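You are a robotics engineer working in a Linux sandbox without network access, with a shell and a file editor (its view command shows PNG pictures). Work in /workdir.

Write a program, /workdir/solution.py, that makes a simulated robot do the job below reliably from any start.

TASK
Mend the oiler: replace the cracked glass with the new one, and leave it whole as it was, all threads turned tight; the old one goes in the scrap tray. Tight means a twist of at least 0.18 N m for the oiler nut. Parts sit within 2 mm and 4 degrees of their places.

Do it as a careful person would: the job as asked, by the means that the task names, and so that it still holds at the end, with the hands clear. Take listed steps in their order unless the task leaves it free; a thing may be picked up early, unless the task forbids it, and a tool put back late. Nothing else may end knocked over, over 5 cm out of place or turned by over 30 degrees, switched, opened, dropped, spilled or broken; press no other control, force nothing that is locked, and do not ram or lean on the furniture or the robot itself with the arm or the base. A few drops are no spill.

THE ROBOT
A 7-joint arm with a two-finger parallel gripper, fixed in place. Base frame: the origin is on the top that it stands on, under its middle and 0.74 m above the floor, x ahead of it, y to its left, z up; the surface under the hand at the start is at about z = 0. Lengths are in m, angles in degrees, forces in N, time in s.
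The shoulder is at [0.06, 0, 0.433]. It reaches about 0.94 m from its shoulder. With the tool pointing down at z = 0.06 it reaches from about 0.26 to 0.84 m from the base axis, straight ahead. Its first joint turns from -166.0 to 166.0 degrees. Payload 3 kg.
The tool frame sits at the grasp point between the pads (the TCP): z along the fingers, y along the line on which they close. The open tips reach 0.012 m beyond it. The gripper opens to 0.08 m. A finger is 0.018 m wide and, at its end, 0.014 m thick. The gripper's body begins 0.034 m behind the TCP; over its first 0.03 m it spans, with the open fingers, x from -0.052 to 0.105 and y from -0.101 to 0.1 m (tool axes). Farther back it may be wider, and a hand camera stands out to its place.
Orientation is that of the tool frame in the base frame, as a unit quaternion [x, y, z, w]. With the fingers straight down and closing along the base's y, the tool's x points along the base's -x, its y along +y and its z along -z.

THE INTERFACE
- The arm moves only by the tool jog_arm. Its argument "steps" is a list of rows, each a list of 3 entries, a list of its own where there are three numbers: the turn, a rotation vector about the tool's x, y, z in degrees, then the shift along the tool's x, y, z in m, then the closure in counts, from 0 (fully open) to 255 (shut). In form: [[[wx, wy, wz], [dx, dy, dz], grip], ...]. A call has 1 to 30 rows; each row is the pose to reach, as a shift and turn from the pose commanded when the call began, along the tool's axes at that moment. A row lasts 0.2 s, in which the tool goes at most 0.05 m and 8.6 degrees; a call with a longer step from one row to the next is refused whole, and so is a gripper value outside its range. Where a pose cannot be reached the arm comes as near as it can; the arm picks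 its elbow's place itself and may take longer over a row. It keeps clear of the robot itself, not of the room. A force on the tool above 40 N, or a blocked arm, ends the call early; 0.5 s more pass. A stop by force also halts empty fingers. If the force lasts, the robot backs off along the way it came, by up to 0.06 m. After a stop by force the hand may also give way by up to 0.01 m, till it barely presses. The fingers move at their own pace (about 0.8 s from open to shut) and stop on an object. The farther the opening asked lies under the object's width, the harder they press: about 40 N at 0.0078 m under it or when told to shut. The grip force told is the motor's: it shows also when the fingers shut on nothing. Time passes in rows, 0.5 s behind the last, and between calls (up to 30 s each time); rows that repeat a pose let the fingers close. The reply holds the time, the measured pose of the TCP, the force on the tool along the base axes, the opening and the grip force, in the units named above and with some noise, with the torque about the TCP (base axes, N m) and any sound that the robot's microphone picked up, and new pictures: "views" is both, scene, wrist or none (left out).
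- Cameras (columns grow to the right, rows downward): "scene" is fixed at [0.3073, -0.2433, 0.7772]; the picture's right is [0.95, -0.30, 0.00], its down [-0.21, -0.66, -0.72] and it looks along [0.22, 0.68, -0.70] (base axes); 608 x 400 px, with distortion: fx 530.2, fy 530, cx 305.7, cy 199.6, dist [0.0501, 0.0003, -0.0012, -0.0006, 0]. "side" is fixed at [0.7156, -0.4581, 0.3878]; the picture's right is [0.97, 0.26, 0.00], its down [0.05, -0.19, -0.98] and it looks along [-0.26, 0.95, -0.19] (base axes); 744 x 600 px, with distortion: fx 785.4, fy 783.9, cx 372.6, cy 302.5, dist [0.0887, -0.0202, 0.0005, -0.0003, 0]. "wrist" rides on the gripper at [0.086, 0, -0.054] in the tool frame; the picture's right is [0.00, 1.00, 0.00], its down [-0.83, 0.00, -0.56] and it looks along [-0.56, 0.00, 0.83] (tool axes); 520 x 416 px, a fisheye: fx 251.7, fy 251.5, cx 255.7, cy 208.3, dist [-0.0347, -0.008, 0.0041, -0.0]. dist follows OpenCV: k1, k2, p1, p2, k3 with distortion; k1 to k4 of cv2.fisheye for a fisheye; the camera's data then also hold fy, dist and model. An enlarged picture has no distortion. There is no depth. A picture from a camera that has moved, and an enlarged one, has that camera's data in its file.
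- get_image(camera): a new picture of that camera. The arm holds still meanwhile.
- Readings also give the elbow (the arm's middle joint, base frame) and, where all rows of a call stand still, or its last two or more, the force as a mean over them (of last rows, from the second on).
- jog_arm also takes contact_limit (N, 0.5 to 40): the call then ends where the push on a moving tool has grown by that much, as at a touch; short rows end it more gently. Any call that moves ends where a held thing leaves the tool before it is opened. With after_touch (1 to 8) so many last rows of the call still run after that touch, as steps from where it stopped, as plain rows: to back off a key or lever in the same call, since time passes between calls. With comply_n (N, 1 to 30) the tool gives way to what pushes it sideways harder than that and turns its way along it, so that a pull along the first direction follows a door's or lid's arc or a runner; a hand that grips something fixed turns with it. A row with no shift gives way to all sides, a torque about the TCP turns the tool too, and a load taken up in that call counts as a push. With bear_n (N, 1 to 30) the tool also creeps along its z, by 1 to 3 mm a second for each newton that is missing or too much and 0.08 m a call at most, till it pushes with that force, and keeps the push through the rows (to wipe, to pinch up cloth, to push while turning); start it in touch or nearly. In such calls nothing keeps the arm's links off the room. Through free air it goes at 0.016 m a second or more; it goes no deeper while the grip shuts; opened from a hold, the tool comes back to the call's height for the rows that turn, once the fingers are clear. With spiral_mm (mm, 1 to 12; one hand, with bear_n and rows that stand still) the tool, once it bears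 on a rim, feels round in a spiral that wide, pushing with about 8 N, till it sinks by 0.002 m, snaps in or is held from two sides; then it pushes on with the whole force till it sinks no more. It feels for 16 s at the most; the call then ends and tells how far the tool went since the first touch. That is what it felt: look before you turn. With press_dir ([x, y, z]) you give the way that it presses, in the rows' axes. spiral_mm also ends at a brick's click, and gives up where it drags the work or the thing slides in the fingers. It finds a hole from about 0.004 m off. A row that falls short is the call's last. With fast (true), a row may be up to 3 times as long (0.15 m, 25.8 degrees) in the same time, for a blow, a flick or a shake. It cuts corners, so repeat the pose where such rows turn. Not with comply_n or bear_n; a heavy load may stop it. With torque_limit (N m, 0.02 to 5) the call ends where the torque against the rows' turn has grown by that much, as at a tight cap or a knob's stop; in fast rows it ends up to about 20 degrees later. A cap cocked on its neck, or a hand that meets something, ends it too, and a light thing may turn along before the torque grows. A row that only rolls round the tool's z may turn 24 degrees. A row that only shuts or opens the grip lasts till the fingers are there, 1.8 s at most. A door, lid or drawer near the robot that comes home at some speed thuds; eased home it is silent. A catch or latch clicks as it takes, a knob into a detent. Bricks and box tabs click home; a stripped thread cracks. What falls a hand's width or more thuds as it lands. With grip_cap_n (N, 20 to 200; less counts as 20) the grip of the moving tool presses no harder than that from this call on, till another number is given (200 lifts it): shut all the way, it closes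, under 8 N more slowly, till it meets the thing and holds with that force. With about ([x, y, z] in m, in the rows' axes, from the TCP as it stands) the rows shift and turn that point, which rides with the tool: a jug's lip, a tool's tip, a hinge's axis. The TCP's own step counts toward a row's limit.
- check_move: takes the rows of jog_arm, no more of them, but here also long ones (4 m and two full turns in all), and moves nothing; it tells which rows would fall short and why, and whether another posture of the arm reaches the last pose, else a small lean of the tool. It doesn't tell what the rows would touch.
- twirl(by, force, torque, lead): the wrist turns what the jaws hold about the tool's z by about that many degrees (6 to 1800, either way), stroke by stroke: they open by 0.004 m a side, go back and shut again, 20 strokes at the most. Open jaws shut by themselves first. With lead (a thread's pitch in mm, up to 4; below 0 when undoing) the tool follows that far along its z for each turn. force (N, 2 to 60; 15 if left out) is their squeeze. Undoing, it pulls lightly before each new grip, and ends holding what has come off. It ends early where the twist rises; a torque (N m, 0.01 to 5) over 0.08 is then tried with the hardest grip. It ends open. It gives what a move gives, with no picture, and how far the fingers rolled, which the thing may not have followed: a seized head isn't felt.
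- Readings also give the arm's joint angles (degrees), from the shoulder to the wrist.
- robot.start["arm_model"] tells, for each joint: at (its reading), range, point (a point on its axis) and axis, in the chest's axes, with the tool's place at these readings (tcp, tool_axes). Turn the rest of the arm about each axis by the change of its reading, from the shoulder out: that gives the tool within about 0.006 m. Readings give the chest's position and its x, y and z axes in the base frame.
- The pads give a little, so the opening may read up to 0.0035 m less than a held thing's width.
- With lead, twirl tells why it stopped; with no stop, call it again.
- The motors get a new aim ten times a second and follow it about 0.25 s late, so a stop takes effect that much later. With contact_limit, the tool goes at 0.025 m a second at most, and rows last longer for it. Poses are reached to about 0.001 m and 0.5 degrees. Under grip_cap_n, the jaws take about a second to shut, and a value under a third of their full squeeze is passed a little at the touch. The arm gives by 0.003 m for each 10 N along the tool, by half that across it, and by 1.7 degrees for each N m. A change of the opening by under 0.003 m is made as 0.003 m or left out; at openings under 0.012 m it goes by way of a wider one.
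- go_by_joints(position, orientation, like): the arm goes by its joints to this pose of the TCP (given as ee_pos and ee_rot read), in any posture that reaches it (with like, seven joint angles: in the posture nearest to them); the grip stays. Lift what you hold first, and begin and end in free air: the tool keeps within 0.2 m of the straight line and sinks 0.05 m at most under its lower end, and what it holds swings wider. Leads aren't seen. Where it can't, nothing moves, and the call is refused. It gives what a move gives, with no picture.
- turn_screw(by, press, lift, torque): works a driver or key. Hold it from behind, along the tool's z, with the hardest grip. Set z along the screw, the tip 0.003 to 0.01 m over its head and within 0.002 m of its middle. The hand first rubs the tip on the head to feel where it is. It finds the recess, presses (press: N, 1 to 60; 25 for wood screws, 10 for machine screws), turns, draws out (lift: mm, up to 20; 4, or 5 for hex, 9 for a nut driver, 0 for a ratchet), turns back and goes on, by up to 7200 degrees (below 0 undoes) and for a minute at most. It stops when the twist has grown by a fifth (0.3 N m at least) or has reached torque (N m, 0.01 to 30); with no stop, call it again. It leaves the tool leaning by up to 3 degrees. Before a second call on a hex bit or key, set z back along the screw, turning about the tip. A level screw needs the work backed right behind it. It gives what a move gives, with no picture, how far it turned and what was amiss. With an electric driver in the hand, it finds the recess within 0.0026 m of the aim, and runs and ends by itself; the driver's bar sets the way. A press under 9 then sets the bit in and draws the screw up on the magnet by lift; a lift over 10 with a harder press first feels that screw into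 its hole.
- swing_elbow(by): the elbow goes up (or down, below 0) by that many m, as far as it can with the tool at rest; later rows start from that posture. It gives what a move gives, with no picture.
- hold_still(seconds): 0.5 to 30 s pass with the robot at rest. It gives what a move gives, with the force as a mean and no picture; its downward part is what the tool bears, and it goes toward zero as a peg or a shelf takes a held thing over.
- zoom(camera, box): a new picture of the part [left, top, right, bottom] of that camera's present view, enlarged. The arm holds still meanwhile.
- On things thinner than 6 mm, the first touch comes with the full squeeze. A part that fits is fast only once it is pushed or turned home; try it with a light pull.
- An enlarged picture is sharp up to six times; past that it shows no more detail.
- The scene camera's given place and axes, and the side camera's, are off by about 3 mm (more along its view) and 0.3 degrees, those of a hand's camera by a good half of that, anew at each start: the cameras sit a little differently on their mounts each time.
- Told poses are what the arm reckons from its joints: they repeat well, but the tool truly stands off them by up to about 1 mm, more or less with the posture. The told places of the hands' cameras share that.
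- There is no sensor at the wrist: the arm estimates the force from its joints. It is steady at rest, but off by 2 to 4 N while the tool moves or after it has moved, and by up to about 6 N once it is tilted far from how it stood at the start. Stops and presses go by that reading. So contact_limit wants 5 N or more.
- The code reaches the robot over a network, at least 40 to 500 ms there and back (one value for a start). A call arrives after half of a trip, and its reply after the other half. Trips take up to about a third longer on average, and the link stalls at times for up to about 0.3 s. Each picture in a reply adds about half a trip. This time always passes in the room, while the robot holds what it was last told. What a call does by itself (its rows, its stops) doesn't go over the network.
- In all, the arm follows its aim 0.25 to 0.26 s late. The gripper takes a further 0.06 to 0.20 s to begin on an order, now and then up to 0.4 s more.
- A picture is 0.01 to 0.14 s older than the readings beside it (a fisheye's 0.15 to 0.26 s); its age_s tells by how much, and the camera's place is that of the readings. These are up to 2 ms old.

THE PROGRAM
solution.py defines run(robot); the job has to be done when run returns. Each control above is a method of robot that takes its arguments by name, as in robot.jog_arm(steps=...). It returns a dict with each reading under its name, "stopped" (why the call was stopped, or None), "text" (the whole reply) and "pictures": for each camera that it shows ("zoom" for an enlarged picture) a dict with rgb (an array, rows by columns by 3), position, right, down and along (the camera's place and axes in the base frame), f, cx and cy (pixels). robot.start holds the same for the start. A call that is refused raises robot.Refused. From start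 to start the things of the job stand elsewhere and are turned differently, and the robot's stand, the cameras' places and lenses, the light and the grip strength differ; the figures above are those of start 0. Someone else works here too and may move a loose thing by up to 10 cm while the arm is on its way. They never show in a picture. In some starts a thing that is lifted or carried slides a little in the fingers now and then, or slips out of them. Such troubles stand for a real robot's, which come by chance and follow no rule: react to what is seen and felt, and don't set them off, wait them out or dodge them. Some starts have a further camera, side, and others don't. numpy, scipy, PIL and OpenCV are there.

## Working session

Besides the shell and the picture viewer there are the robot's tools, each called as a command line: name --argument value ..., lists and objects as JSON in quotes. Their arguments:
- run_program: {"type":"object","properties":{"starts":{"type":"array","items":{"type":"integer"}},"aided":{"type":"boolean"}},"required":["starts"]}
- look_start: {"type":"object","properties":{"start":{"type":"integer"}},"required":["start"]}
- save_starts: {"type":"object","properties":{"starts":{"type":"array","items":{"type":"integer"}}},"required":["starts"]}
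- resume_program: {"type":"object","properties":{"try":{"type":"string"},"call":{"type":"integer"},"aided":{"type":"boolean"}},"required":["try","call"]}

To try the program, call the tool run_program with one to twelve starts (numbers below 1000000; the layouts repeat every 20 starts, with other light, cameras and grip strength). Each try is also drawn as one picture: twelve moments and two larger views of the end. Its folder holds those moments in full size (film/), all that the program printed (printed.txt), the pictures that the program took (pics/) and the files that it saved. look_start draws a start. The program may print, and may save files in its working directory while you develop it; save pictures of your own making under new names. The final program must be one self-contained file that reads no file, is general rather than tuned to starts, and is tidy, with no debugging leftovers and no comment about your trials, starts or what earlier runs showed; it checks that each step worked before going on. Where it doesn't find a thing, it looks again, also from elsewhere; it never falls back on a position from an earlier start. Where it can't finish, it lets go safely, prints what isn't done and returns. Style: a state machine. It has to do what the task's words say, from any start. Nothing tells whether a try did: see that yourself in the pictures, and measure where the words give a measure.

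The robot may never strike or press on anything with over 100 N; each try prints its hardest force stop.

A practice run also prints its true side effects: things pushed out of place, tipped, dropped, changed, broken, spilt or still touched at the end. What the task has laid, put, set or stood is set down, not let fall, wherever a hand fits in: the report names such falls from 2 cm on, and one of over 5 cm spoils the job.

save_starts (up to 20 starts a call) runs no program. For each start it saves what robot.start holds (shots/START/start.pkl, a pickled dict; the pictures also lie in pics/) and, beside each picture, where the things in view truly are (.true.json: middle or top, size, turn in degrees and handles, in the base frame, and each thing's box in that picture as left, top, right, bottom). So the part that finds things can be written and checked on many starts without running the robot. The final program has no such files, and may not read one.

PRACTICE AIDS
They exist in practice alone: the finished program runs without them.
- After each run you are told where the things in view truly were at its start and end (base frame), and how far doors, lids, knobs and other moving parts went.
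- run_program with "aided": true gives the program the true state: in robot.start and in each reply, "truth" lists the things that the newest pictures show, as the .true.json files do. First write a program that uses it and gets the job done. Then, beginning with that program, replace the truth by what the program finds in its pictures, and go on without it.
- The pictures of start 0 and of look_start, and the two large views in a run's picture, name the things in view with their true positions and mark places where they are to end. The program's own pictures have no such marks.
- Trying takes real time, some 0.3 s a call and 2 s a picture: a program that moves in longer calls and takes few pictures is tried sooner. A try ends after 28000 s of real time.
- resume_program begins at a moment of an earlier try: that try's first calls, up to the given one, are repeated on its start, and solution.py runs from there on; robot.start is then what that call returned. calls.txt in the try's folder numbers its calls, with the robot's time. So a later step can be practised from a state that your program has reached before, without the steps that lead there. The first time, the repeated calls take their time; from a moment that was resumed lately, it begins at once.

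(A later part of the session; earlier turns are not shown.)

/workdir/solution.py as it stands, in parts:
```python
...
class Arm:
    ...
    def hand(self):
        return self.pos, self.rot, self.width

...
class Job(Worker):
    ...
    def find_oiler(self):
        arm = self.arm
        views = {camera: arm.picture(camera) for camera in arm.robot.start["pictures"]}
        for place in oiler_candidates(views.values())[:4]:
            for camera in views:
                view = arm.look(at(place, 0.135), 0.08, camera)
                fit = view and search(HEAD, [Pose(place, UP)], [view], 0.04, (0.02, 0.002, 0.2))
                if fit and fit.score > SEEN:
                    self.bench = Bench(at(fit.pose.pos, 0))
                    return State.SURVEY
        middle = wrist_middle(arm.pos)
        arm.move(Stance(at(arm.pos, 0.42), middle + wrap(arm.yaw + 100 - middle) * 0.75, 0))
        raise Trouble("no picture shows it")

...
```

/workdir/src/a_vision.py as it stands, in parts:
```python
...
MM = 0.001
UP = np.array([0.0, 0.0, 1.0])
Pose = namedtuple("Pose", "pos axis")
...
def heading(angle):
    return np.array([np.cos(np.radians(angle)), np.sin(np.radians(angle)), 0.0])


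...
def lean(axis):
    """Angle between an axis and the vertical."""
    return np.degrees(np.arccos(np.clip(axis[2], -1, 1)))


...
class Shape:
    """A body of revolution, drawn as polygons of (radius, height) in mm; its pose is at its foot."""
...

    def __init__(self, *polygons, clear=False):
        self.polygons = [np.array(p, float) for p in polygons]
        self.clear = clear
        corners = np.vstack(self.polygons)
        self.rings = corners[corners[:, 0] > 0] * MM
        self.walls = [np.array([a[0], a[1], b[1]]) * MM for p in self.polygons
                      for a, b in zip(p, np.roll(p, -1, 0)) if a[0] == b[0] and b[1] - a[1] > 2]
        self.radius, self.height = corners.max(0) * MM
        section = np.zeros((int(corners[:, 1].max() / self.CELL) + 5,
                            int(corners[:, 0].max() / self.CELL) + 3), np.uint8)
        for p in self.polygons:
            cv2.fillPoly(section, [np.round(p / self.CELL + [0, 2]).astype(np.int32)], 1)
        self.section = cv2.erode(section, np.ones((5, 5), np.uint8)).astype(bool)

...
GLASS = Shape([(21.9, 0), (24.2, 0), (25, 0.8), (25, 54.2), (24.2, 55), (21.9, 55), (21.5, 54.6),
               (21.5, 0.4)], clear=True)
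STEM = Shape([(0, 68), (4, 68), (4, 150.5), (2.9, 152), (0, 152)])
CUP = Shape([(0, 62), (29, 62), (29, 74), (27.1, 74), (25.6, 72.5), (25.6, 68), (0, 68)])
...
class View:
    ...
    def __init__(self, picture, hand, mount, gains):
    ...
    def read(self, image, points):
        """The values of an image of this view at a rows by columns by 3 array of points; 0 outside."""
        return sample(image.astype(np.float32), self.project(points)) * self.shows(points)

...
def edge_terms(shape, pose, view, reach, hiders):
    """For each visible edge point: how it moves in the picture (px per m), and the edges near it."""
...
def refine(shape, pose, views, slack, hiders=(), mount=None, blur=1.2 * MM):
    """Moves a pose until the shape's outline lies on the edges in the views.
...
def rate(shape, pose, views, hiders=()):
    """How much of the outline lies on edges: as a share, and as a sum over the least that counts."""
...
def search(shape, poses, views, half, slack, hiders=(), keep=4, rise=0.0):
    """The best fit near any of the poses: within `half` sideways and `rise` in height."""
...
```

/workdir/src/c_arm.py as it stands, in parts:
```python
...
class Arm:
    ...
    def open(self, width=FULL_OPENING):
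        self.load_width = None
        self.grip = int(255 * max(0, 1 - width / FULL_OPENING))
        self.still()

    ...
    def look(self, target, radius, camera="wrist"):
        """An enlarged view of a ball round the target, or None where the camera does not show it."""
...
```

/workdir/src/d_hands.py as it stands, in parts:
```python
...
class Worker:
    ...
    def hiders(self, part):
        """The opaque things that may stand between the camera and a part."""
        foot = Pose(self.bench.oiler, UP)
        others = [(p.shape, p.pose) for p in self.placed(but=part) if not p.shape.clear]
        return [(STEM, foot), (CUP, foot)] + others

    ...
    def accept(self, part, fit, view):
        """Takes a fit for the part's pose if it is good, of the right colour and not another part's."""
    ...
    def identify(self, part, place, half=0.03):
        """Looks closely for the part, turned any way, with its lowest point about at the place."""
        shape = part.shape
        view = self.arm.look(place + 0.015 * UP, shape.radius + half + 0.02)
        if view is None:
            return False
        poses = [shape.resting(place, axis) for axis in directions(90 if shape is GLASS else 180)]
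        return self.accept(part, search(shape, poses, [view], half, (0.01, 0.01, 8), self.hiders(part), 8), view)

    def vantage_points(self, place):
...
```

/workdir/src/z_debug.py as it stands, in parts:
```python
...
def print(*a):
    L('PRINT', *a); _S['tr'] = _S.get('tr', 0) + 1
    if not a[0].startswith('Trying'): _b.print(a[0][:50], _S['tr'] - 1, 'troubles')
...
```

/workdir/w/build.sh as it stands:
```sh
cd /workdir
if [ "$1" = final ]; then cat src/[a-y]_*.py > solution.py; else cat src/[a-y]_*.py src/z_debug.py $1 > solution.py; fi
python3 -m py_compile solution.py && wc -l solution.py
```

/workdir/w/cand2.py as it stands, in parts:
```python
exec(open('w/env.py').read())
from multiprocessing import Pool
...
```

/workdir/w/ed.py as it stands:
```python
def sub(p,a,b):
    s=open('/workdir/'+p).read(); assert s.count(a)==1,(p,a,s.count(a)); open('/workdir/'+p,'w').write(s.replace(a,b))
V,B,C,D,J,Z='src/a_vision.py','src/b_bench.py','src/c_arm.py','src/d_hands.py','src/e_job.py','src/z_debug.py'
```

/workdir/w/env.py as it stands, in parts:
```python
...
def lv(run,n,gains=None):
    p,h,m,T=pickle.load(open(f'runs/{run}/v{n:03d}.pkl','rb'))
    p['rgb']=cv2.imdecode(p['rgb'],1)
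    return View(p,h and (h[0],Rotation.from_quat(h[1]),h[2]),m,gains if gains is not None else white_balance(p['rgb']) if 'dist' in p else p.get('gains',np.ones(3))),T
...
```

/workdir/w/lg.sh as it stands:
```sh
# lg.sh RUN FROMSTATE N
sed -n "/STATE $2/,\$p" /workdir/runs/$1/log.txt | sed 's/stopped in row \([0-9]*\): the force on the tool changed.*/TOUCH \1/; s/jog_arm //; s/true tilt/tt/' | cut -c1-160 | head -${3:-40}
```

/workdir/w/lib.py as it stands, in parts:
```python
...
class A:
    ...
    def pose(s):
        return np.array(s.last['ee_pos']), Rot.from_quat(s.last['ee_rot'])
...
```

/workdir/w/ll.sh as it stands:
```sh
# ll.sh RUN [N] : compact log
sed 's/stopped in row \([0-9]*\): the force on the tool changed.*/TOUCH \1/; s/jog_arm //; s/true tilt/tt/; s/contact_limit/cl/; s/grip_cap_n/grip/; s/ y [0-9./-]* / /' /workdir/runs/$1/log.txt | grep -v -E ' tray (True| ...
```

```bash
cd /workdir && grep -n "white_balance\|TABLE_TINT" src/*.py | cut -c1-120 && sed -i 's/\[view\], 0.04, (0.02, 0.002, 0.2))/[view], 0.045, (0.02, 0.002, 0.2))/' src/e_job.py && cat > w/ph.py <<'E'
exec(open('w/env.py').read())
from multiprocessing import Pool
cv2.setNumThreads(1)
items=[]
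for f in sorted(glob.glob('runs/0[4-9]*/log.txt')):
    for l in open(f):
        m=re.search(r'v(\d+) settle (.*glass) score ([\d.]+) ev (-?\d+) \[(.*?)\] lean ([\d.]+) y ([\d.-]+)/([\d.-]+) (ERR \[(.*?)\])',l)
        if m and float(m.group(3))>=0.45:
            items.append((f[5:-8],int(m.group(1)),m.group(2),np.array(m.group(5).split(),float)*MM,float(m.group(6)),np.linalg.norm(np.array(m.group(10).split(),float))))
def one(it):
    r,n,name,pos,ln,err=it
    v,T=lv(r,n)
    if v.hand[0][2]<0.3: return None
    if ln<1: ax=[UP]
    else: ax=[np.sin(np.radians(ln))*heading(b)+np.cos(np.radians(ln))*UP for b in range(0,360,4)]
    f=max((rate(GLASS,Pose(pos,a),[v]) for a in ax),key=lambda f:f.score)
    f=refine(GLASS,f.pose,[v],(0.002,0.002,3))
    p,_,scale,off,st=edge_terms(GLASS,f.pose,v,0.6*MM,())
    h=(st*np.exp(-0.5*(off/max(0.2*MM*scale,0.8))**2)).max(1)
    z=(p-f.pose.pos)@f.pose.axis
    return r,n,name,round(err),ln,f.score,h[z<0.0009].mean(),h[z>0.0541].mean(),h[(z>0.001)&(z<0.054)].mean()
with Pool(2) as P: R=[x for x in P.map(one,items) if x]
pickle.dump(R,open('w/ph.pkl','wb'))
g=[x for x in R if x[3]<8]; b=[x for x in R if x[3]>=8]
print(len(g),np.percentile([min(x[6:8]) for x in g],[0,2,10,50]),np.percentile([x[8] for x in g],[0,2,10,50]))
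for x in [x for x in g if x[4]>3]+b: print(*x[:5],np.round(x[5:],2))
E
time python3 w/ph.py
```

```text
src/a_vision.py:165:TABLE_TINT = np.array([0.85, 1.0, 0.73])     # the table's green without a colour cast
src/a_vision.py:168:def white_balance(rgb):
src/a_vision.py:171:    gains = np.log(TABLE_TINT * pixels[:, 1:2] / pixels)
src/c_arm.py:223:        self.gains[camera] = white_balance(picture["rgb"])
156 [0.39 0.44 0.5  0.61] [nan nan nan nan]
041_start62 24 cracked glass 1 89.9 [0.58 0.53 0.58 0.91]
041_start62 43 cracked glass 1 90.1 [0.55 0.52 0.53 0.8 ]
041_start62 54 cracked glass 1 89.8 [0.59 0.54 0.59 0.9 ]
041_start62 69 cracked glass 1 89.8 [0.56 0.53 0.54 0.82]
041_start62 82 cracked glass 1 89.9 [0.59 0.54 0.59 0.91]
041_start62 103 cracked glass 1 89.9 [0.55 0.53 0.52 0.8 ]
041_start62 115 cracked glass 1 90.2 [0.6  0.58 0.56 0.91]
041_start62 130 cracked glass 1 90.0 [0.55 0.53 0.51 0.86]
041_start62 142 cracked glass 1 90.1 [0.58 0.57 0.53 0.92]
041_start62 161 cracked glass 1 90.0 [0.55 0.53 0.51 0.87]
041_start62 172 cracked glass 1 89.9 [0.58 0.53 0.57 0.92]
041_start62 188 cracked glass 1 90.1 [0.55 0.53 0.52 0.83]
041_start62 201 cracked glass 1 90.1 [0.59 0.59 0.53 0.92]
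041_start62 223 cracked glass 1 90.0 [0.55 0.54 0.52 0.79]
041_start62 235 cracked glass 1 89.8 [0.6  0.55 0.58 0.89]
041_start62 252 cracked glass 1 90.0 [0.54 0.52 0.51 0.85]
041_start62 265 cracked glass 1 90.2 [0.59 0.59 0.54 0.91]
041_start62 286 cracked glass 1 90.1 [0.54 0.52 0.52 0.81]
041_start62 300 cracked glass 1 89.9 [0.58 0.53 0.58 0.91]
041_start62 319 cracked glass 1 90.0 [0.55 0.53 0.52 0.82]
041_start62 332 cracked glass 1 90.2 [0.59 0.59 0.54 0.91]
041_start62 351 cracked glass 1 90.1 [0.55 0.52 0.53 0.78]
041_start62 364 cracked glass 1 90.1 [0.6  0.59 0.55 0.92]
041_start62 381 cracked glass 1 90.1 [0.55 0.53 0.52 0.82]
041_start62 394 cracked glass 1 89.8 [0.59 0.55 0.58 0.9 ]
041_start62 415 cracked glass 1 89.9 [0.55 0.53 0.53 0.81]
041_start62 427 cracked glass 2 89.8 [0.59 0.54 0.58 0.91]
041_start62 442 cracked glass 1 90.0 [0.55 0.54 0.52 0.79]
041_start68 33 new glass 2 90.2 [0.53 0.49 0.51 0.83]
043_start72 61 cracked glass 3 90.4 [0.56 0.42 0.69 0.66]
052_start81 24 cracked glass 1 90.1 [0.54 0.52 0.49 0.96]
052_start82 23 cracked glass 1 90.3 [0.47 0.42 0.49 0.67]
052_start84 24 cracked glass 2 90.3 [0.55 0.5  0.58 0.67]
052_start84 29 cracked glass 3 90.5 [0.53 0.46 0.52 0.94]
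052_start88 33 new glass 1 90.0 [0.49 0.47 0.45 0.74]
052_start88 36 new glass 2 89.8 [0.49 0.48 0.44 0.82]
060_start85 33 new glass 0 90.0 [0.48 0.49 0.39 0.86]
060_start93 37 new glass 1 89.8 [0.55 0.58 0.46 0.95]
060_start96 24 cracked glass 0 89.2 [0.51 0.49 0.53 0.42]
060_start96 27 cracked glass 1 89.4 [0.53 0.56 0.49 0.66]
060_start96 30 cracked glass 1 90.6 [0.54 0.5  0.54 0.73]
060_start96 36 cracked glass 0 90.1 [0.59 0.56 0.56 0.97]
073_start93 2 new glass 1 90.2 [0.55 0.45 0.56 0.97]
041_start62 32 cracked glass 285 43.3 [0.45 0.57 0.38 0.22]
041_start62 38 cracked glass 281 66.8 [0.57 0.84 0.22 0.24]
041_start62 40 cracked glass 299 89.1 [0.45 0.27 0.68 0.22]
041_start62 70 cracked glass 179 63.0 [0.45 0.8  0.15 0.15]
041_start62 74 cracked glass 232 90.8 [0.49 0.36 0.67 0.14]
041_start62 85 cracked glass 245 94.4 [0.49 0.7  0.33 0.18]
041_start62 87 cracked glass 778 77.1 [0.5  0.36 0.68 0.26]
041_start62 96 cracked glass 283 74.3 [0.57 0.22 0.86 0.41]
041_start62 100 cracked glass 241 90.5 [0.46 0.27 0.68 0.21]
041_start62 108 cracked glass 288 57.6 [0.46 0.59 0.37 0.17]
041_start62 121 cracked glass 766 77.2 [0.47 0.29 0.67 0.38]
041_start62 123 cracked glass 286 66.9 [0.54 0.81 0.25 0.27]
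041_start62 131 cracked glass 191 63.0 [0.47 0.81 0.19 0.11]
041_start62 138 cracked glass 298 57.4 [0.45 0.59 0.36 0.16]
041_start62 155 cracked glass 293 66.7 [0.52 0.81 0.29 0.16]
041_start62 158 cracked glass 241 89.4 [0.46 0.7  0.28 0.17]
041_start62 165 cracked glass 299 57.2 [0.45 0.59 0.37 0.14]
041_start62 178 cracked glass 778 77.3 [0.5  0.38 0.68 0.24]
041_start62 180 cracked glass 279 66.9 [0.6  0.82 0.32 0.22]
041_start62 193 cracked glass 243 90.9 [0.47 0.31 0.7  0.12]
041_start62 205 cracked glass 292 94.1 [0.45 0.25 0.68 0.23]
041_start62 216 cracked glass 279 66.8 [0.6  0.84 0.26 0.25]
041_start62 220 cracked glass 241 89.3 [0.47 0.69 0.29 0.16]
041_start62 224 cracked glass 289 87.9 [0.45 0.39 0.55 0.22]
041_start62 227 cracked glass 294 57.2 [0.45 0.59 0.38 0.14]
041_start62 228 cracked glass 300 50.5 [0.45 0.63 0.33 0.16]
041_start62 243 cracked glass 281 66.8 [0.57 0.82 0.27 0.2 ]
041_start62 257 cracked glass 232 89.3 [0.48 0.68 0.34 0.19]
041_start62 270 cracked glass 778 77.3 [0.49 0.35 0.67 0.2 ]
041_start62 279 cracked glass 334 75.5 [0.58 0.86 0.36 0.24]
041_start62 307 cracked glass 778 77.3 [0.48 0.34 0.67 0.24]
041_start62 308 cracked glass 821 76.8 [0.5  0.65 0.4  0.21]
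041_start62 310 cracked glass 326 76.4 [0.57 0.85 0.34 0.32]
041_start62 324 cracked glass 248 89.2 [0.46 0.71 0.27 0.19]
041_start62 337 cracked glass 823 77.0 [0.53 0.65 0.46 0.26]
041_start62 372 cracked glass 291 66.7 [0.51 0.81 0.24 0.16]
041_start62 386 cracked glass 242 89.3 [0.46 0.69 0.28 0.22]
041_start62 391 cracked glass 310 50.5 [0.46 0.65 0.34 0.12]
041_start62 400 cracked glass 768 77.0 [0.47 0.31 0.67 0.28]
041_start62 412 cracked glass 240 89.2 [0.47 0.71 0.3  0.12]
041_start62 420 cracked glass 301 57.6 [0.44 0.59 0.35 0.18]
041_start62 421 cracked glass 303 50.2 [0.45 0.62 0.34 0.17]
041_start62 424 cracked glass 291 85.9 [0.45 0.7  0.24 0.25]
041_start62 434 cracked glass 294 66.7 [0.52 0.82 0.28 0.25]
041_start62 435 cracked glass 335 75.5 [0.55 0.86 0.29 0.24]
041_start62 451 cracked glass 297 43.2 [0.45 0.36 0.59 0.17]
043_start62 30 cracked glass 790 77.0 [0.48 0.31 0.69 0.33]
043_start62 33 cracked glass 650 42.8 [0.46 0.58 0.39 0.19]
043_start62 37 cracked glass 649 43.1 [0.46 0.64 0.33 0.18]
043_start62 39 cracked glass 592 66.4 [0.6  0.83 0.21 0.23]
043_start62 63 cracked glass 765 77.4 [0.45 0.27 0.67 0.27]
043_start62 65 cracked glass 596 75.6 [0.6  0.35 0.84 0.25]
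043_start62 76 cracked glass 589 89.7 [0.47 0.28 0.7  0.25]
043_start62 81 cracked glass 583 50.2 [0.46 0.65 0.33 0.16]
043_start62 90 cracked glass 764 77.1 [0.48 0.31 0.67 0.4 ]
043_start62 91 cracked glass 785 77.1 [0.51 0.65 0.43 0.16]
043_start62 98 cracked glass 642 43.6 [0.46 0.63 0.33 0.23]
043_start62 100 cracked glass 580 66.5 [0.61 0.82 0.26 0.25]
043_start62 111 cracked glass 596 50.4 [0.46 0.64 0.34 0.17]
043_start62 124 cracked glass 764 77.1 [0.47 0.31 0.68 0.23]
043_start62 126 cracked glass 575 66.6 [0.58 0.8  0.31 0.22]
043_start62 137 cracked glass 547 90.8 [0.45 0.26 0.69 0.16]
043_start62 150 cracked glass 786 77.1 [0.52 0.65 0.45 0.23]
043_start62 156 cracked glass 653 43.3 [0.47 0.62 0.37 0.21]
043_start62 158 cracked glass 648 43.5 [0.47 0.63 0.36 0.19]
043_start62 160 cracked glass 579 66.2 [0.61 0.82 0.25 0.25]
043_start62 163 cracked glass 568 90.3 [0.45 0.29 0.64 0.24]
043_start62 170 cracked glass 671 57.0 [0.46 0.57 0.4  0.2 ]
043_start62 183 cracked glass 776 77.1 [0.49 0.35 0.68 0.24]
043_start62 185 cracked glass 580 66.8 [0.59 0.8  0.34 0.2 ]
043_start62 198 cracked glass 569 89.3 [0.46 0.66 0.31 0.2 ]
043_start62 209 cracked glass 616 73.5 [0.48 0.21 0.8  0.18]
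043_start62 210 cracked glass 554 94.2 [0.47 0.7  0.29 0.16]
043_start62 220 cracked glass 578 66.5 [0.62 0.82 0.36 0.27]
043_start62 234 cracked glass 557 94.4 [0.45 0.63 0.33 0.14]
043_start62 243 cracked glass 775 77.2 [0.5  0.37 0.68 0.26]
043_start62 245 cracked glass 578 66.4 [0.57 0.83 0.25 0.32]
043_start62 259 cracked glass 674 57.2 [0.46 0.59 0.38 0.14]
043_start62 269 cracked glass 762 76.6 [0.47 0.33 0.66 0.23]
043_start62 286 cracked glass 672 56.8 [0.47 0.58 0.41 0.14]
043_start62 300 cracked glass 777 77.3 [0.48 0.34 0.68 0.23]
043_start62 302 cracked glass 577 66.4 [0.57 0.82 0.33 0.16]
043_start62 329 cracked glass 785 77.1 [0.51 0.65 0.42 0.23]
043_start62 330 cracked glass 779 77.3 [0.48 0.33 0.68 0.24]
043_start62 339 cracked glass 577 66.5 [0.59 0.84 0.29 0.29]
043_start62 361 cracked glass 774 77.3 [0.49 0.36 0.67 0.24]
043_start62 373 cracked glass 559 89.6 [0.47 0.68 0.32 0.2 ]
043_start62 385 cracked glass 785 77.1 [0.54 0.66 0.47 0.23]
043_start62 386 cracked glass 764 77.1 [0.47 0.3  0.67 0.34]
043_start62 395 cracked glass 578 66.3 [0.63 0.8  0.35 0.26]
043_start62 398 cracked glass 591 90.1 [0.46 0.67 0.28 0.24]
043_start62 405 cracked glass 569 50.4 [0.45 0.65 0.31 0.14]
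043_start62 418 cracked glass 764 77.0 [0.51 0.37 0.67 0.37]
043_start62 420 cracked glass 575 66.2 [0.62 0.81 0.37 0.26]
043_start62 428 cracked glass 546 63.0 [0.46 0.8  0.18 0.13]
043_start62 437 cracked glass 899 43.3 [0.57 0.53 0.68 0.2 ]
043_start72 26 cracked glass 254 75.4 [0.48 0.24 0.77 0.2 ]
043_start72 35 cracked glass 437 45.5 [0.65 0.62 0.77 0.19]
043_start72 36 cracked glass 263 61.0 [0.51 0.76 0.3  0.28]
043_start72 46 cracked glass 307 76.4 [0.51 0.74 0.34 0.15]
043_start72 58 cracked glass 435 46.6 [0.65 0.65  nan  nan]
060_start91 33 cracked glass 297 46.6 [0.77 0.82  nan 0.17]
060_start91 35 cracked glass 775 49.0 [0.57 0.51 0.7  0.26]
060_start91 37 cracked glass 790 56.2 [0.51 0.39 0.68 0.24]
060_start91 38 cracked glass 919 60.1 [0.5  0.61 0.44 0.21]
060_start91 43 cracked glass 895 77.9 [0.58 0.47 0.74 0.25]
060_start91 45 cracked glass 337 31.2 [0.55 0.43 0.74 0.23]
060_start91 47 cracked glass 822 88.8 [0.56 0.58  nan 0.34]
060_start91 52 cracked glass 774 49.1 [0.59 0.54 0.7  0.25]
060_start91 55 cracked glass 797 59.2 [0.49 0.45 0.56 0.26]
060_start91 56 cracked glass 934 57.8 [0.59 0.53 0.71 0.24]
060_start91 58 cracked glass 803 59.1 [0.54 0.48 0.63 0.33]
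060_start91 59 cracked glass 871 59.2 [0.54 0.56 0.57 0.24]
060_start91 61 cracked glass 801 58.4 [0.53 0.56 0.56 0.26]
060_start91 66 cracked glass 911 76.5 [0.45 0.43 0.52 0.22]
060_start91 68 cracked glass 911 77.1 [0.48 0.45 0.55 0.22]
060_start91 72 cracked glass 327 21.7 [0.61 0.47 0.77 0.46]
060_start91 74 cracked glass 948 59.8 [0.65 0.56 0.82 0.24]
060_start91 76 cracked glass 953 58.2 [0.64 0.56 0.82 0.16]
060_start91 78 cracked glass 950 58.3 [0.64 0.58 0.78 0.22]
060_start91 80 cracked glass 800 59.3 [0.55 0.53 0.63 0.27]
060_start91 81 cracked glass 875 59.0 [0.52 0.52 0.55 0.27]
060_start91 83 cracked glass 805 58.5 [0.53 0.55 0.57 0.27]
060_start91 84 cracked glass 938 57.4 [0.63 0.52 0.8  0.27]
060_start91 86 cracked glass 940 58.2 [0.65 0.55 0.82 0.25]
060_start91 88 cracked glass 953 58.1 [0.64 0.54 0.81 0.25]
060_start91 90 cracked glass 802 59.3 [0.55 0.5  0.64 0.3 ]
060_start91 91 cracked glass 870 59.4 [0.54 0.57 0.56 0.23]
060_start91 93 cracked glass 803 58.4 [0.53 0.53 0.56 0.29]
060_start91 94 cracked glass 943 57.1 [0.59 0.51 0.72 0.26]
075_start212 12 new glass 259 72.1 [0.55 0.32 0.82 0.3 ]/workdir/w/ph.py:21: RuntimeWarning: Mean of empty slice.
  return r,n,name,round(err),ln,f.score,h[z<0.0009].mean(),h[z>0.0541].mean(),h[(z>0.001)&(z<0.054)].mean()
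numpy/_core/_methods.py:144: RuntimeWarning: invalid value encountered in scalar divide
  ret = ret.dtype.type(ret / rcount)

real	0m58.632s
user	1m40.354s
sys	0m4.548s
```

```bash
cd /workdir && python3 - <<'E'
exec(open('w/ed.py').read())
sub(V,'''    def __init__(self, *polygons, clear=False):''','''    def __init__(self, *polygons, clear=False, rims=True):''')
sub(V,'''corners[corners[:, 0] > 0] * MM''','''corners[(corners[:, 0] > 0) & rims] * MM''')
sub(V,'''STEM = Shape(''','''GLASS_SIDES = Shape(*GLASS.polygons, clear=True, rims=False)
STEM = Shape(''')
sub(D,'''        shape = part.shape
        view = self.arm.look(place + 0.015''','''        shape, hiders = part.shape, self.hiders(part)
        view = self.arm.look(place + 0.015''')
sub(D,'''        return self.accept(part, search(shape, poses, [view], half, (0.01, 0.01, 8), self.hiders(part), 8), view)
''','''        fit = search(shape, poses, [view], half, (0.01, 0.01, 8), hiders, keep=8)
        if shape is GLASS and lean(fit.pose.axis) > 20 and rate(GLASS_SIDES, fit.pose, [view], hiders).score < 0.38:
            return False     # rims that are seen edge on fit any straight edge, so the sides must show too
        return self.accept(part, fit, view)
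''')
E
sh w/build.sh
```

```text
1611 solution.py
```

run_program --starts '[212,2069,2027,2024,2037,2066,2010,2011,2014,2015,2018,2019]' --aided true

```text
start 212: the program ran to its end; ended at 640 s after 264 calls; force stops 0; side effects: none; picture: runs/080_start212/film.png
truly, at the start (base frame, m): glass middle [0.33, 0.545, 0.028], turned 72.0 degrees; oiler cover middle [0.128, 0.55, 0.128], turned -90.0 degrees; oiler nut middle [0.128, 0.55, 0.147], turned -90.0 degrees; cracked glass middle [0.128, 0.55, 0.096], turned -90.0 degrees; scrap tray top [0.13, 0.783, 0.004], turned -73.0 degrees
truly, at the end (base frame, m): glass middle [0.128, 0.55, 0.096], turned 72.0 degrees; oiler cover middle [0.128, 0.55, 0.128], turned -91.0 degrees; oiler nut middle [0.128, 0.55, 0.147], turned 166.0 degrees; cracked glass middle [0.131, 0.78, 0.032], turned -13.0 degrees; scrap tray top [0.13, 0.783, 0.004], turned -73.0 degrees; scrap tray middle [0.13, 0.783, 0.011], turned -73.0 degrees
The oiler is mended, its nut took 0.29 N m, and th 0 troubles

start 2069: the program ran to its end; ended at 725 s after 269 calls; force stops 0; side effects: none; picture: runs/080_start2069/film.png
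truly, at the start (base frame, m): glass middle [0.239, 0.239, 0.028], turned -33.0 degrees; oiler cover middle [0.409, 0.298, 0.128], turned -135.0 degrees; oiler nut middle [0.409, 0.298, 0.147], turned -135.0 degrees; cracked glass middle [0.409, 0.298, 0.096], turned -135.0 degrees; scrap tray top [0.613, 0.337, 0.004], turned -98.0 degrees
truly, at the end (base frame, m): glass middle [0.409, 0.299, 0.096], turned -33.0 degrees; oiler cover middle [0.409, 0.299, 0.128], turned -155.0 degrees; oiler nut middle [0.409, 0.298, 0.147], turned 152.0 degrees; cracked glass middle [0.608, 0.336, 0.032], turned -141.0 degrees; scrap tray top [0.613, 0.337, 0.004], turned -98.0 degrees; scrap tray middle [0.613, 0.337, 0.011], turned -98.0 degrees
The oiler is mended, its nut took 0.26 N m, and th 0 troubles

start 2027: the program ran to its end; ended at 680 s after 282 calls; force stops 0; side effects: none; picture: runs/080_start2027/film.png
truly, at the start (base frame, m): glass middle [0.538, 0.36, 0.028], turned -76.0 degrees; oiler cover middle [0.479, 0.228, 0.128], turned -135.0 degrees; oiler nut middle [0.479, 0.228, 0.147], turned -135.0 degrees; cracked glass middle [0.479, 0.228, 0.096], turned -135.0 degrees; scrap tray top [0.671, 0.305, 0.004], turned -162.0 degrees
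truly, at the end (base frame, m): glass middle [0.48, 0.228, 0.096], turned -76.0 degrees; oiler cover middle [0.479, 0.228, 0.128], turned -164.0 degrees; oiler nut middle [0.479, 0.228, 0.147], turned 159.0 degrees; cracked glass middle [0.672, 0.3, 0.032], turned -141.0 degrees; scrap tray top [0.671, 0.305, 0.004], turned -162.0 degrees; scrap tray middle [0.671, 0.305, 0.011], turned -162.0 degrees
The oiler is mended, its nut took 0.27 N m, and th 0 troubles

start 2024: the program ran to its end; ended at 665 s after 255 calls; force stops 0; side effects: none; picture: runs/080_start2024/film.png
truly, at the start (base frame, m): glass middle [0.551, -0.015, 0.028], turned 128.0 degrees; oiler cover middle [0.55, 0.178, 0.128], turned 0.0 degrees; oiler nut middle [0.55, 0.178, 0.147], turned 0.0 degrees; cracked glass middle [0.55, 0.178, 0.096], turned 0.0 degrees; scrap tray top [0.473, 0.316, 0.004], turned -2.0 degrees; scrap tray middle [0.473, 0.316, 0.011], turned -2.0 degrees
truly, at the end (base frame, m): glass middle [0.55, 0.178, 0.096], turned 128.0 degrees; oiler cover middle [0.551, 0.178, 0.128], turned 0.0 degrees; oiler nut middle [0.55, 0.178, 0.147], turned 18.0 degrees; cracked glass middle [0.479, 0.313, 0.032], turned 0.0 degrees; scrap tray top [0.473, 0.316, 0.004], turned -2.0 degrees; scrap tray middle [0.473, 0.316, 0.011], turned -2.0 degrees
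The oiler is mended, its nut took 0.27 N m, and th 0 troubles

start 2037: the program ran to its end; ended at 724 s after 308 calls; force stops 0; side effects: none; picture: runs/080_start2037/film.png
truly, at the start (base frame, m): glass middle [0.664, 0.2, 0.028], turned 78.0 degrees; oiler cover middle [0.55, 0.128, 0.128], turned 0.0 degrees; oiler nut middle [0.55, 0.128, 0.147], turned 0.0 degrees; cracked glass middle [0.55, 0.128, 0.096], turned 0.0 degrees; scrap tray top [0.433, 0.285, 0.004], turned 9.0 degrees
truly, at the end (base frame, m): glass middle [0.55, 0.128, 0.096], turned 77.0 degrees; oiler cover middle [0.55, 0.128, 0.128], turned 0.0 degrees; oiler nut middle [0.55, 0.128, 0.147], turned -114.0 degrees; cracked glass middle [0.435, 0.282, 0.032], turned 12.0 degrees; scrap tray top [0.433, 0.285, 0.004], turned 9.0 degrees; scrap tray middle [0.433, 0.285, 0.011], turned 9.0 degrees
The oiler is mended, its nut took 0.27 N m, and th 1 troubles

start 2066: the program ran to its end; ended at 723 s after 296 calls; force stops 0; side effects: none; picture: runs/080_start2066/film.png
truly, at the start (base frame, m): glass middle [0.302, 0.504, 0.028], turned 34.0 degrees; oiler cover middle [0.157, 0.479, 0.128], turned 45.0 degrees; oiler nut middle [0.157, 0.479, 0.147], turned 45.0 degrees; cracked glass middle [0.157, 0.479, 0.096], turned 45.0 degrees; scrap tray top [0.104, 0.305, 0.004], turned 40.0 degrees
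truly, at the end (base frame, m): glass middle [0.157, 0.48, 0.096], turned 31.0 degrees; oiler cover middle [0.157, 0.479, 0.128], turned 34.0 degrees; oiler nut middle [0.157, 0.479, 0.147], turned 110.0 degrees; cracked glass middle [0.106, 0.31, 0.032], turned 99.0 degrees; scrap tray top [0.104, 0.305, 0.004], turned 40.0 degrees; scrap tray middle [0.104, 0.305, 0.011], turned 40.0 degrees
The oiler is mended, its nut took 0.31 N m, and th 0 troubles

start 2010: the program ran to its end; ended at 689 s after 295 calls; force stops 0; side effects: none; picture: runs/080_start2010/film.png
truly, at the start (base frame, m): glass middle [0.189, 0.335, 0.028], turned -76.0 degrees; oiler cover middle [0.197, 0.44, 0.128], turned -135.0 degrees; oiler nut middle [0.197, 0.44, 0.147], turned -135.0 degrees; cracked glass middle [0.197, 0.44, 0.096], turned -135.0 degrees; scrap tray top [0.41, 0.447, 0.004], turned -125.0 degrees; scrap tray middle [0.41, 0.447, 0.011], turned -125.0 degrees
truly, at the end (base frame, m): glass middle [0.196, 0.44, 0.096], turned -76.0 degrees; oiler cover middle [0.196, 0.44, 0.128], turned -111.0 degrees; oiler nut middle [0.197, 0.44, 0.147], turned 105.0 degrees; cracked glass middle [0.415, 0.444, 0.032], turned 84.0 degrees; scrap tray top [0.41, 0.447, 0.004], turned -125.0 degrees; scrap tray middle [0.41, 0.447, 0.011], turned -125.0 degrees
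The oiler is mended, its nut took 0.27 N m, and th 1 troubles

start 2011: the program ran to its end; ended at 690 s after 282 calls; force stops 0; side effects: none; picture: runs/080_start2011/film.png
truly, at the start (base frame, m): glass middle [0.339, 0.603, 0.028], turned 173.0 degrees; oiler cover middle [0.228, 0.55, 0.128], turned -90.0 degrees; oiler nut middle [0.228, 0.55, 0.147], turned -90.0 degrees; cracked glass middle [0.228, 0.55, 0.096], turned -90.0 degrees; scrap tray top [0.203, 0.752, 0.004], turned -69.0 degrees; folding rule middle [0.598, 0.11, 0.017], turned -83.0 degrees
truly, at the end (base frame, m): glass middle [0.228, 0.55, 0.096], turned 173.0 degrees; oiler cover middle [0.228, 0.55, 0.128], turned -94.0 degrees; oiler nut middle [0.228, 0.55, 0.147], turned 173.0 degrees; cracked glass middle [0.211, 0.742, 0.032], turned -94.0 degrees; scrap tray top [0.203, 0.752, 0.004], turned -69.0 degrees; scrap tray middle [0.203, 0.752, 0.011], turned -69.0 degrees
The oiler is mended, its nut took 0.27 N m, and th 0 troubles

start 2014: the program ran to its end; ended at 651 s after 265 calls; force stops 0; side effects: none; picture: runs/080_start2014/film.png
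truly, at the start (base frame, m): glass middle [0.593, 0.304, 0.028], turned 34.0 degrees; oiler cover middle [0.55, 0.178, 0.128], turned 0.0 degrees; oiler nut middle [0.55, 0.178, 0.147], turned 0.0 degrees; cracked glass middle [0.55, 0.178, 0.096], turned 0.0 degrees; scrap tray top [0.435, 0.309, 0.004], turned -35.0 degrees
truly, at the end (base frame, m): glass middle [0.55, 0.178, 0.096], turned 34.0 degrees; oiler cover middle [0.55, 0.178, 0.128], turned -1.0 degrees; oiler nut middle [0.55, 0.178, 0.147], turned 49.0 degrees; cracked glass middle [0.441, 0.296, 0.032], turned 0.0 degrees; scrap tray top [0.435, 0.309, 0.004], turned -35.0 degrees; scrap tray middle [0.435, 0.309, 0.011], turned -35.0 degrees
The oiler is mended, its nut took 0.33 N m, and th 0 troubles

start 2015: the program ran to its end; ended at 720 s after 328 calls; force stops 0; side effects: none; picture: runs/080_start2015/film.png
truly, at the start (base frame, m): glass middle [0.522, 0.289, 0.028], turned -117.0 degrees; oiler cover middle [0.55, 0.178, 0.128], turned 0.0 degrees; oiler nut middle [0.55, 0.178, 0.147], turned 0.0 degrees; cracked glass middle [0.55, 0.178, 0.096], turned 0.0 degrees; scrap tray top [0.303, 0.225, 0.004], turned -21.0 degrees
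truly, at the end (base frame, m): glass middle [0.55, 0.178, 0.096], turned -117.0 degrees; oiler cover middle [0.551, 0.178, 0.128], turned 0.0 degrees; oiler nut middle [0.55, 0.178, 0.147], turned -115.0 degrees; cracked glass middle [0.305, 0.224, 0.032], turned 60.0 degrees; scrap tray top [0.303, 0.225, 0.004], turned -21.0 degrees; scrap tray middle [0.303, 0.225, 0.011], turned -21.0 degrees
The oiler is mended, its nut took 0.26 N m, and th 2 troubles

start 2018: the program ran to its end; ended at 646 s after 277 calls; force stops 0; side effects: none; picture: runs/080_start2018/film.png
truly, at the start (base frame, m): glass middle [0.411, 0.508, 0.028], turned -135.0 degrees; oiler cover middle [0.228, 0.479, 0.128], turned 45.0 degrees; oiler nut middle [0.228, 0.479, 0.147], turned 45.0 degrees; cracked glass middle [0.228, 0.479, 0.096], turned 45.0 degrees; scrap tray top [0.07, 0.471, 0.004], turned 47.0 degrees
truly, at the end (base frame, m): glass middle [0.228, 0.479, 0.096], turned -135.0 degrees; oiler cover middle [0.228, 0.479, 0.128], turned 39.0 degrees; oiler nut middle [0.228, 0.479, 0.147], turned -52.0 degrees; cracked glass middle [0.075, 0.477, 0.032], turned 45.0 degrees; scrap tray top [0.07, 0.471, 0.004], turned 47.0 degrees; scrap tray middle [0.07, 0.471, 0.011], turned 47.0 degrees
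The oiler is mended, its nut took 0.28 N m, and th 0 troubles

start 2019: the program ran to its end; ended at 840 s after 367 calls; force stops 0; side effects: none; picture: runs/080_start2019/film.png
truly, at the start (base frame, m): glass middle [0.09, 0.553, 0.028], turned -9.0 degrees; oiler cover middle [0.228, 0.409, 0.128], turned 45.0 degrees; oiler nut middle [0.228, 0.409, 0.147], turned 45.0 degrees; cracked glass middle [0.228, 0.409, 0.096], turned 45.0 degrees; scrap tray top [0.075, 0.302, 0.004], turned 44.0 degrees
truly, at the end (base frame, m): glass middle [0.228, 0.409, 0.096], turned -9.0 degrees; oiler cover middle [0.228, 0.409, 0.128], turned 15.0 degrees; oiler nut middle [0.228, 0.409, 0.147], turned 88.0 degrees; cracked glass middle [0.079, 0.305, 0.032], turned -39.0 degrees; scrap tray top [0.075, 0.302, 0.004], turned 44.0 degrees; scrap tray middle [0.075, 0.302, 0.011], turned 44.0 degrees
The oiler is mended, its nut took 0.28 N m, and th 3 troubles
```

```bash
cd /workdir && python3 - <<'E'
import glob,re,numpy as np
np.set_printoptions(precision=2,suppress=True,linewidth=170)
D={}
for f in sorted(glob.glob('runs/0[4-9]*/log.txt')):
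    r=f[5:-8]; far=False
    for l in open(f):
        if ' find ' in l: far=True
        if 'stance' in l or 'STATE' in l: far=False
        m=re.search(r'v(\d+) (settle|hold) (.*glass) .*score ([\d.]+) .*ERR \[(.*?)\]',l)
        if m and np.linalg.norm(np.array(m.group(5).split(),float))<5:
            z=float(re.search(r'(?:ev -?\d+|at) \[(.*?)\]',l).group(1).split()[2])
            k=(m.group(3),'hold' if m.group(2)=='hold' else 'far' if far else 'near','oiler' if 60<z<75 else 'high' if z>75 else 'low')
            y=re.search(r' y ([\d.]+)/([\d.]+)',l)
            D.setdefault(k,[]).append((float(m.group(4)),r+':'+m.group(1),y and float(y.group(1))-float(y.group(2))*(k[0][0]=='c')))
for k,v in sorted(D.items()):
    v.sort(key=lambda x:x[0]); a=[x[0] for x in v]; print(k,len(a),np.percentile(a,[10,50]),[x[:2] for x in v[:3]])
    if k[2]=='low' and k[1]!='hold': print('      yellow',np.percentile([x[2] for x in v],[0,3,50,97,100]))
E
```

```text
('cracked glass', 'far', 'low') 48 [0.53 0.57] [(0.41, '043_start72:038'), (0.47, '052_start82:023'), (0.48, '060_start96:024')]
      yellow [0.37 0.38 0.4  0.65 0.68]
('cracked glass', 'far', 'oiler') 7 [0.56 0.61] [(0.54, '041_start67:023'), (0.58, '043_start67:023'), (0.59, '060_start93:024')]
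('cracked glass', 'hold', 'low') 1 [0.68 0.68] [(0.68, '044_start76:024')]
('cracked glass', 'near', 'low') 167 [0.59 0.66] [(0.43, '052_start84:027'), (0.43, '060_start96:025'), (0.44, '060_start96:028')]
      yellow [0.23 0.35 0.51 0.69 0.74]
('cracked glass', 'near', 'oiler') 84 [0.61 0.66] [(0.55, '041_start67:024'), (0.55, '043_start67:021'), (0.58, '040_start57:021')]
('new glass', 'far', 'low') 106 [0.55 0.64] [(0.48, '060_start85:033'), (0.49, '052_start88:033'), (0.49, '052_start88:036')]
      yellow [0. 0. 0. 0. 0.]
('new glass', 'far', 'oiler') 5 [0.65 0.66] [(0.65, '052_start81:032'), (0.66, '043_start71:028'), (0.66, '052_start80:030')]
('new glass', 'hold', 'high') 74 [0.46 0.61] [(0.33, '040_start57:026'), (0.37, '052_start88:049'), (0.37, '075_start206:025')]
('new glass', 'hold', 'oiler') 71 [0.56 0.65] [(0.4, '040_start57:027'), (0.42, '052_start80:033'), (0.52, '040_start53:032')]
('new glass', 'near', 'low') 105 [0.53 0.7 ] [(0.43, '052_start88:034'), (0.52, '060_start85:034'), (0.52, '060_start93:045')]
      yellow [0.   0.   0.   0.   0.03]
('new glass', 'near', 'oiler') 75 [0.65 0.7 ] [(0.6, '040_start53:033'), (0.6, '041_start67:030'), (0.63, '040_start49:036')]
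```

```bash
cd /workdir && python3 - <<'E'
import glob,re,numpy as np
D={}
for f in sorted(glob.glob('runs/0[3-9]*/log.txt')):
    r=f[5:-8]; far=False
    for l in open(f):
        if ' find ' in l: far=True
        if 'stance' in l or 'STATE' in l: far=False
        m=re.search(r'v(\d+) settle (.*?) score ([\d.]+) .*ERR \[(.*?)\]',l)
        if m and not far:
            e=np.linalg.norm(np.array(m.group(4).split(),float))
            if e>5: D.setdefault(m.group(2),[]).append((float(m.group(3)),round(e),r[:3]+r[9:]+':'+m.group(1)))
for k,v in D.items(): print(k,len(v),sorted(v)[::-1][:9])
E
grep -l "does not sit in the fingers" runs/0[4-9]*/log.txt | tr '\n' ' '; cat runs/0{40,75,80}_*/log.txt | grep PRINT | cut -c14- | grep -v mended | sort | uniq -c
```

```text
cover 11 [(0.57, 5, '04255:025'), (0.44, 184, '04475:032'), (0.37, 159, '05280:039'), (0.3, 21, '04475:043'), (0.28, 48, '03022:028'), (0.27, 31, '04255:007'), (0.26, 80, '04460:031'), (0.25, 98, '04052:038'), (0.25, 97, '03444:029')]
nut 7 [(0.63, 5, '04052:016'), (0.58, 5, '04049:015'), (0.42, 179, '04367:044'), (0.41, 82, '03026:033'), (0.4, 178, '04367:041'), (0.35, 73, '04477:035'), (0.31, 64, '05282:038')]
new glass 8 [(0.36, 17, '05288:039'), (0.23, 83, '04048:024'), (0.23, 70, '075202:024'), (0.2, 45, '0802037:025'), (0.2, 43, '04161:025'), (0.19, 60, '03432:025'), (0.18, 76, '04478:024'), (0.16, 88, '04367:027')]
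cracked glass 1 [(0.36, 781, '06091:053')]
      1 Not done: lay the nut aside; lay the cover aside; put the cracked glass in the scrap tray; lay all loose parts clear of the oiler; seat the new glass; put the cover back; set the nut on its thread; screw the nut down; turn the nut tight; check the work.
      1 Not done: set the nut on its thread; screw the nut down; turn the nut tight; check the work.
      1 Trying to lay the cover aside: the part has slipped out of the fingers.
      5 Trying to lay the nut aside: the part has slipped out of the fingers.
     15 Trying to lay the nut aside: there is no room to set the nut down.
      3 Trying to measure the oiler and find the tray and the new glass: the views of the oiler do not agree.
      4 Trying to put the cover back: the part has slipped out of the fingers.
      3 Trying to put the cracked glass in the scrap tray: the arm did not get there: stopped in row 9: the arm was blocked (arm near the robot's body); the commanded pose is now the measured one.
      1 Trying to put the cracked glass in the scrap tray: the part has slipped out of the fingers.
      1 Trying to seat the new glass: the part has slipped out of the fingers.
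      1 Trying to set the nut on its thread: something is in the way of the nut.
      7 Trying to set the nut on its thread: the nut is not where it was seen.
      5 Trying to set the nut on its thread: the part has slipped out of the fingers.
```

```bash
cd /workdir && grep -c "do not agree" runs/0[3-9]*/log.txt | grep -v ":0"; grep -c "near the robot" runs/0[3-9]*/log.txt | grep -v ":0"; grep -l "Not done" runs/040*/log.txt
```

```text
runs/040_start53/log.txt:1
runs/080_start2015/log.txt:2
runs/080_start2019/log.txt:6
runs/040_start47/log.txt
```

```bash
cd /workdir && sh w/ll.sh 080_start2015 9; sh w/lg.sh 080_start2019 SCRAP 34; n=$(grep -m1 "near the robot" runs/080_start2019/log.txt | grep -o '#[0-9]*'); grep -A22 -B6 "^$n " runs/080_start2019/joints.txt | cut -c1-110
```

```text
   0.0 STATE FIND_OILER #0 cpu 0
   3.7 STATE SURVEY #7 cpu 1
  24.7 PRINT Trying to measure the oiler and find the tray and the new glass: the views of the oiler do not agree.
  27.8 STATE SURVEY #27 cpu 4
  49.4 PRINT Trying to measure the oiler and find the tray and the new glass: the views of the oiler do not agree.
  52.3 STATE SURVEY #48 cpu 6
  73.8  find new glass [550.5 177.8 0.0]
  81.4   v024 settle new glass score 0.67 ev 233 [522.7 288.1 -0.2] lean 0.2 ERR [0.7 -0.8 -0.7] tt 0
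  81.4  oiler [550.5 177.8 0.0] base 1 mount [-2.8 -3.2 -0.3] [-0.2 -0.1 -0.2] ERR [0.5 -0.2 0.0] tt 0
 306.6 STATE SCRAP #92 cpu 18
 306.6   stance [228.1 409.1 121.0] yaw 170 (58) tilt 0 open 70
 316.5   v021 settle cracked glass score 0.71 ev 192 [227.8 408.6 67.3] lean 0.1 y 0.65/0.33 ERR [-0.2 -0.3 -1.2] tt 0
 323.3    #103 {'contact_limit': 6} [227.2 409.4 119.9] w 70.3 F [-1.2, -2.1, 1.3] g 0.1 tz -0.13  
 325.2    #104 {'grip_cap_n': 25} [227.2 409.4 120.0] w 49.0 F [-1.2, -2.1, 1.2] g 22.3 tz -0.13  
 325.2  picked cracked glass [0.8 0.0 52.7]
 325.2    check would fall short: row 5 (row 5: the arm would meet the robot's body; short by 0.021 m and 0.0 degrees; no clea
 325.2   stance [79.3 304.3 56.7] yaw 236 (105) tilt -0 open 69
 336.2    #110 {} [79.0 303.3 174.9] w 49.0 F [-0.9, -0.3, 0.1] g 22.1 tz -0.08  stopped in row 9: the arm was blocked (arm near the robot's body); the commande
 336.2 PRINT Trying to put the cracked glass in the scrap tray: the arm did not get there: stopped in row 9: the arm was blocked (arm near the robot's body); th
 338.6   stance [374.4 394.0 52.7] yaw 182 (86) tilt -0 open 69
 346.6   v022 tray False [79.7 304.9 4.0]
 352.0    #118 {'contact_limit': 6} [373.8 393.7 51.7] w 49.0 F [-1.9, -2.1, 0.3] g 21.9 tz -0.06  TOUCH 13
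 356.0   v023 settle cracked glass score 0.68 ev 246 [375.0 393.7 -0.6] lean 0.1 y 0.37/0.00 ERR [1.0 -0.3 -1.1] tt 0
 356.0 STATE SCRAP #122 cpu 21
 356.0   stance [374.9 393.7 52.4] yaw 182 (85) tilt 0 open 70
 363.4   v024 settle cracked glass score 0.69 ev 252 [374.9 393.5 -0.5] lean 0.1 y 0.36/0.00 ERR [0.9 -0.4 -1.0] tt 0
 371.0    #133 {'contact_limit': 6} [374.4 393.4 53.2] w 68.8 F [-1.5, -1.3, 0.7] g 0.0 tz -0.09  
 372.7    #134 {'grip_cap_n': 25} [374.6 393.8 53.3] w 49.0 F [-2.1, -1.4, 1.1] g 23.3 tz -0.08  
 372.7  picked cracked glass [0.3 0.0 53.8]
 372.7    check would fall short: row 4 (row 4: the arm would meet the robot's body; short by 0.021 m and 0.0 degrees; no clea
 372.7    check would fall short: row 3 (row 3: the arm would meet the robot's body; short by 0.022 m and 0.0 degrees; no clea
 372.7   stance [79.7 304.7 57.8] yaw 253 (122) tilt -0 open 69
 385.9    #141 {} [78.1 304.9 174.2] w 49.0 F [-1.8, -1.4, -0.2] g 22.7 tz -0.15  stopped in row 9: the arm was blocked (arm near the robot's body); the command
 385.9 PRINT Trying to put the cracked glass in the scrap tray: the arm did not get there: stopped in row 9: the arm was blocked (arm near the robot's body); th
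 388.4   stance [377.9 400.0 53.8] yaw 187 (91) tilt -0 open 69
 395.6   v025 tray False [79.7 304.9 4.0]
 401.4    #149 {'contact_limit': 6} [378.3 400.2 53.5] w 49.0 F [-1.1, -2.5, 1.3] g 22.8 tz -0.11  TOUCH 13
 405.4   v026 settle cracked glass score 0.68 ev 248 [378.0 399.8 -0.5] lean 0.1 y 0.36/0.00 ERR [1.0 -0.2 -1.0] tt 0
 405.4 STATE SCRAP #153 cpu 25
 405.4   stance [377.9 399.8 52.5] yaw 182 (85) tilt 0 open 70
 413.1   v027 settle cracked glass score 0.71 ev 273 [377.8 400.0 -0.4] lean 0.1 y 0.37/0.00 ERR [0.8 0.0 -0.9] tt 0
 420.1    #164 {'contact_limit': 6} [377.7 399.7 52.6] w 68.8 F [0.3, -2.4, -0.3] g 0.0 tz 0.01  
 422.0    #165 {'grip_cap_n': 25} [377.4 399.6 52.3] w 49.4 F [0.3, -2.6, -0.2] g 22.5 tz 0.01  
#102 jog_arm [228.1 407.7 145.4] [21.5, 26.0, 38.0, 143.8, -46.4, 21.8, -69.1]
#103 jog_arm [227.2 409.4 119.9] [26.2, 30.2, 32.5, 141.5, -52.1, 19.9, -64.6]
#104 jog_arm [227.2 409.4 120.0] [26.2, 30.2, 32.5, 141.5, -52.1, 19.9, -64.6]
#107 jog_arm [227.0 409.1 221.1] [4.3, 12.7, 59.8, 147.7, -23.7, 28.0, -85.4]
#108 jog_arm [79.1 303.9 218.2] [-42.9, 22.1, 115.5, 170.3, -48.1, 27.6, -117.0]
#109 jog_arm [79.6 304.4 331.3] [-52.3, 49.0, 133.3, 166.6, -40.4, 58.7, -119.7]
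#110 jog_arm [79.0 303.3 174.9] [-9.1, 6.6, 84.8, 170.5, -35.1, 11.0, -125.6]
#111 jog_arm [79.7 303.3 330.0] [-51.0, 49.9, 131.6, 166.4, -41.1, 59.5, -118.9]
#113 jog_arm [373.9 393.5 221.3] [-8.9, 26.5, 57.6, 134.6, -38.5, 37.0, -103.5]
#114 jog_arm [374.5 394.6 172.6] [-1.3, 32.7, 48.3, 132.7, -46.8, 33.4, -98.0]
#117 jog_arm [374.6 394.0 72.8] [10.5, 45.5, 33.3, 126.0, -61.0, 26.6, -88.9]
#118 jog_arm [373.8 393.7 51.7] [12.6, 48.3, 30.8, 124.2, -63.3, 25.3, -87.2]
#119 jog_arm [373.9 393.6 51.6] [12.5, 48.3, 30.8, 124.2, -63.3, 25.3, -87.2]
#120 jog_arm [374.4 393.5 96.8] [8.2, 42.2, 36.2, 128.2, -57.8, 27.8, -90.6]
#124 jog_arm [374.2 393.6 96.6] [8.2, 42.2, 36.2, 128.1, -57.8, 27.8, -90.6]
#125 jog_arm [374.5 393.7 119.1] [5.8, 39.2, 39.3, 129.8, -54.6, 29.3, -92.8]
#126 jog_arm [374.6 393.7 119.0] [5.8, 39.2, 39.3, 129.8, -54.6, 29.3, -92.8]
#127 jog_arm [375.2 393.7 97.3] [8.6, 41.9, 35.8, 128.1, -58.1, 27.8, -90.2]
#130 jog_arm [374.9 394.6 77.8] [10.4, 44.7, 33.6, 126.4, -60.0, 26.7, -89.0]
#131 jog_arm [374.5 393.1 76.9] [10.4, 44.7, 33.4, 126.5, -60.2, 26.5, -88.9]
#132 jog_arm [375.6 393.1 76.5] [10.4, 44.8, 33.4, 126.4, -60.2, 26.6, -89.0]
#133 jog_arm [374.4 393.4 53.2] [12.8, 47.9, 30.6, 124.3, -63.0, 25.1, -87.0]
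#134 jog_arm [374.6 393.8 53.3] [12.9, 47.9, 30.5, 124.3, -62.8, 25.1, -86.6]
#138 jog_arm [374.1 393.0 220.5] [-7.7, 25.6, 56.3, 134.8, -37.3, 36.4, -103.9]
#139 jog_arm [80.4 303.8 218.4] [-38.4, 25.9, 109.5, 169.4, -53.4, 31.1, -131.4]
#140 jog_arm [80.2 303.6 330.6] [-49.3, 51.3, 130.1, 166.2, -43.3, 61.1, -134.7]
#141 jog_arm [78.1 304.9 174.2] [-5.9, 6.2, 82.3, 170.4, -33.5, 10.6, -144.0]
#142 jog_arm [78.7 304.5 330.0] [-50.6, 49.7, 131.4, 166.2, -41.2, 59.4, -136.2]
#144 jog_arm [378.3 399.8 221.3] [-4.3, 25.1, 53.4, 133.6, -35.2, 36.1, -111.3]
```

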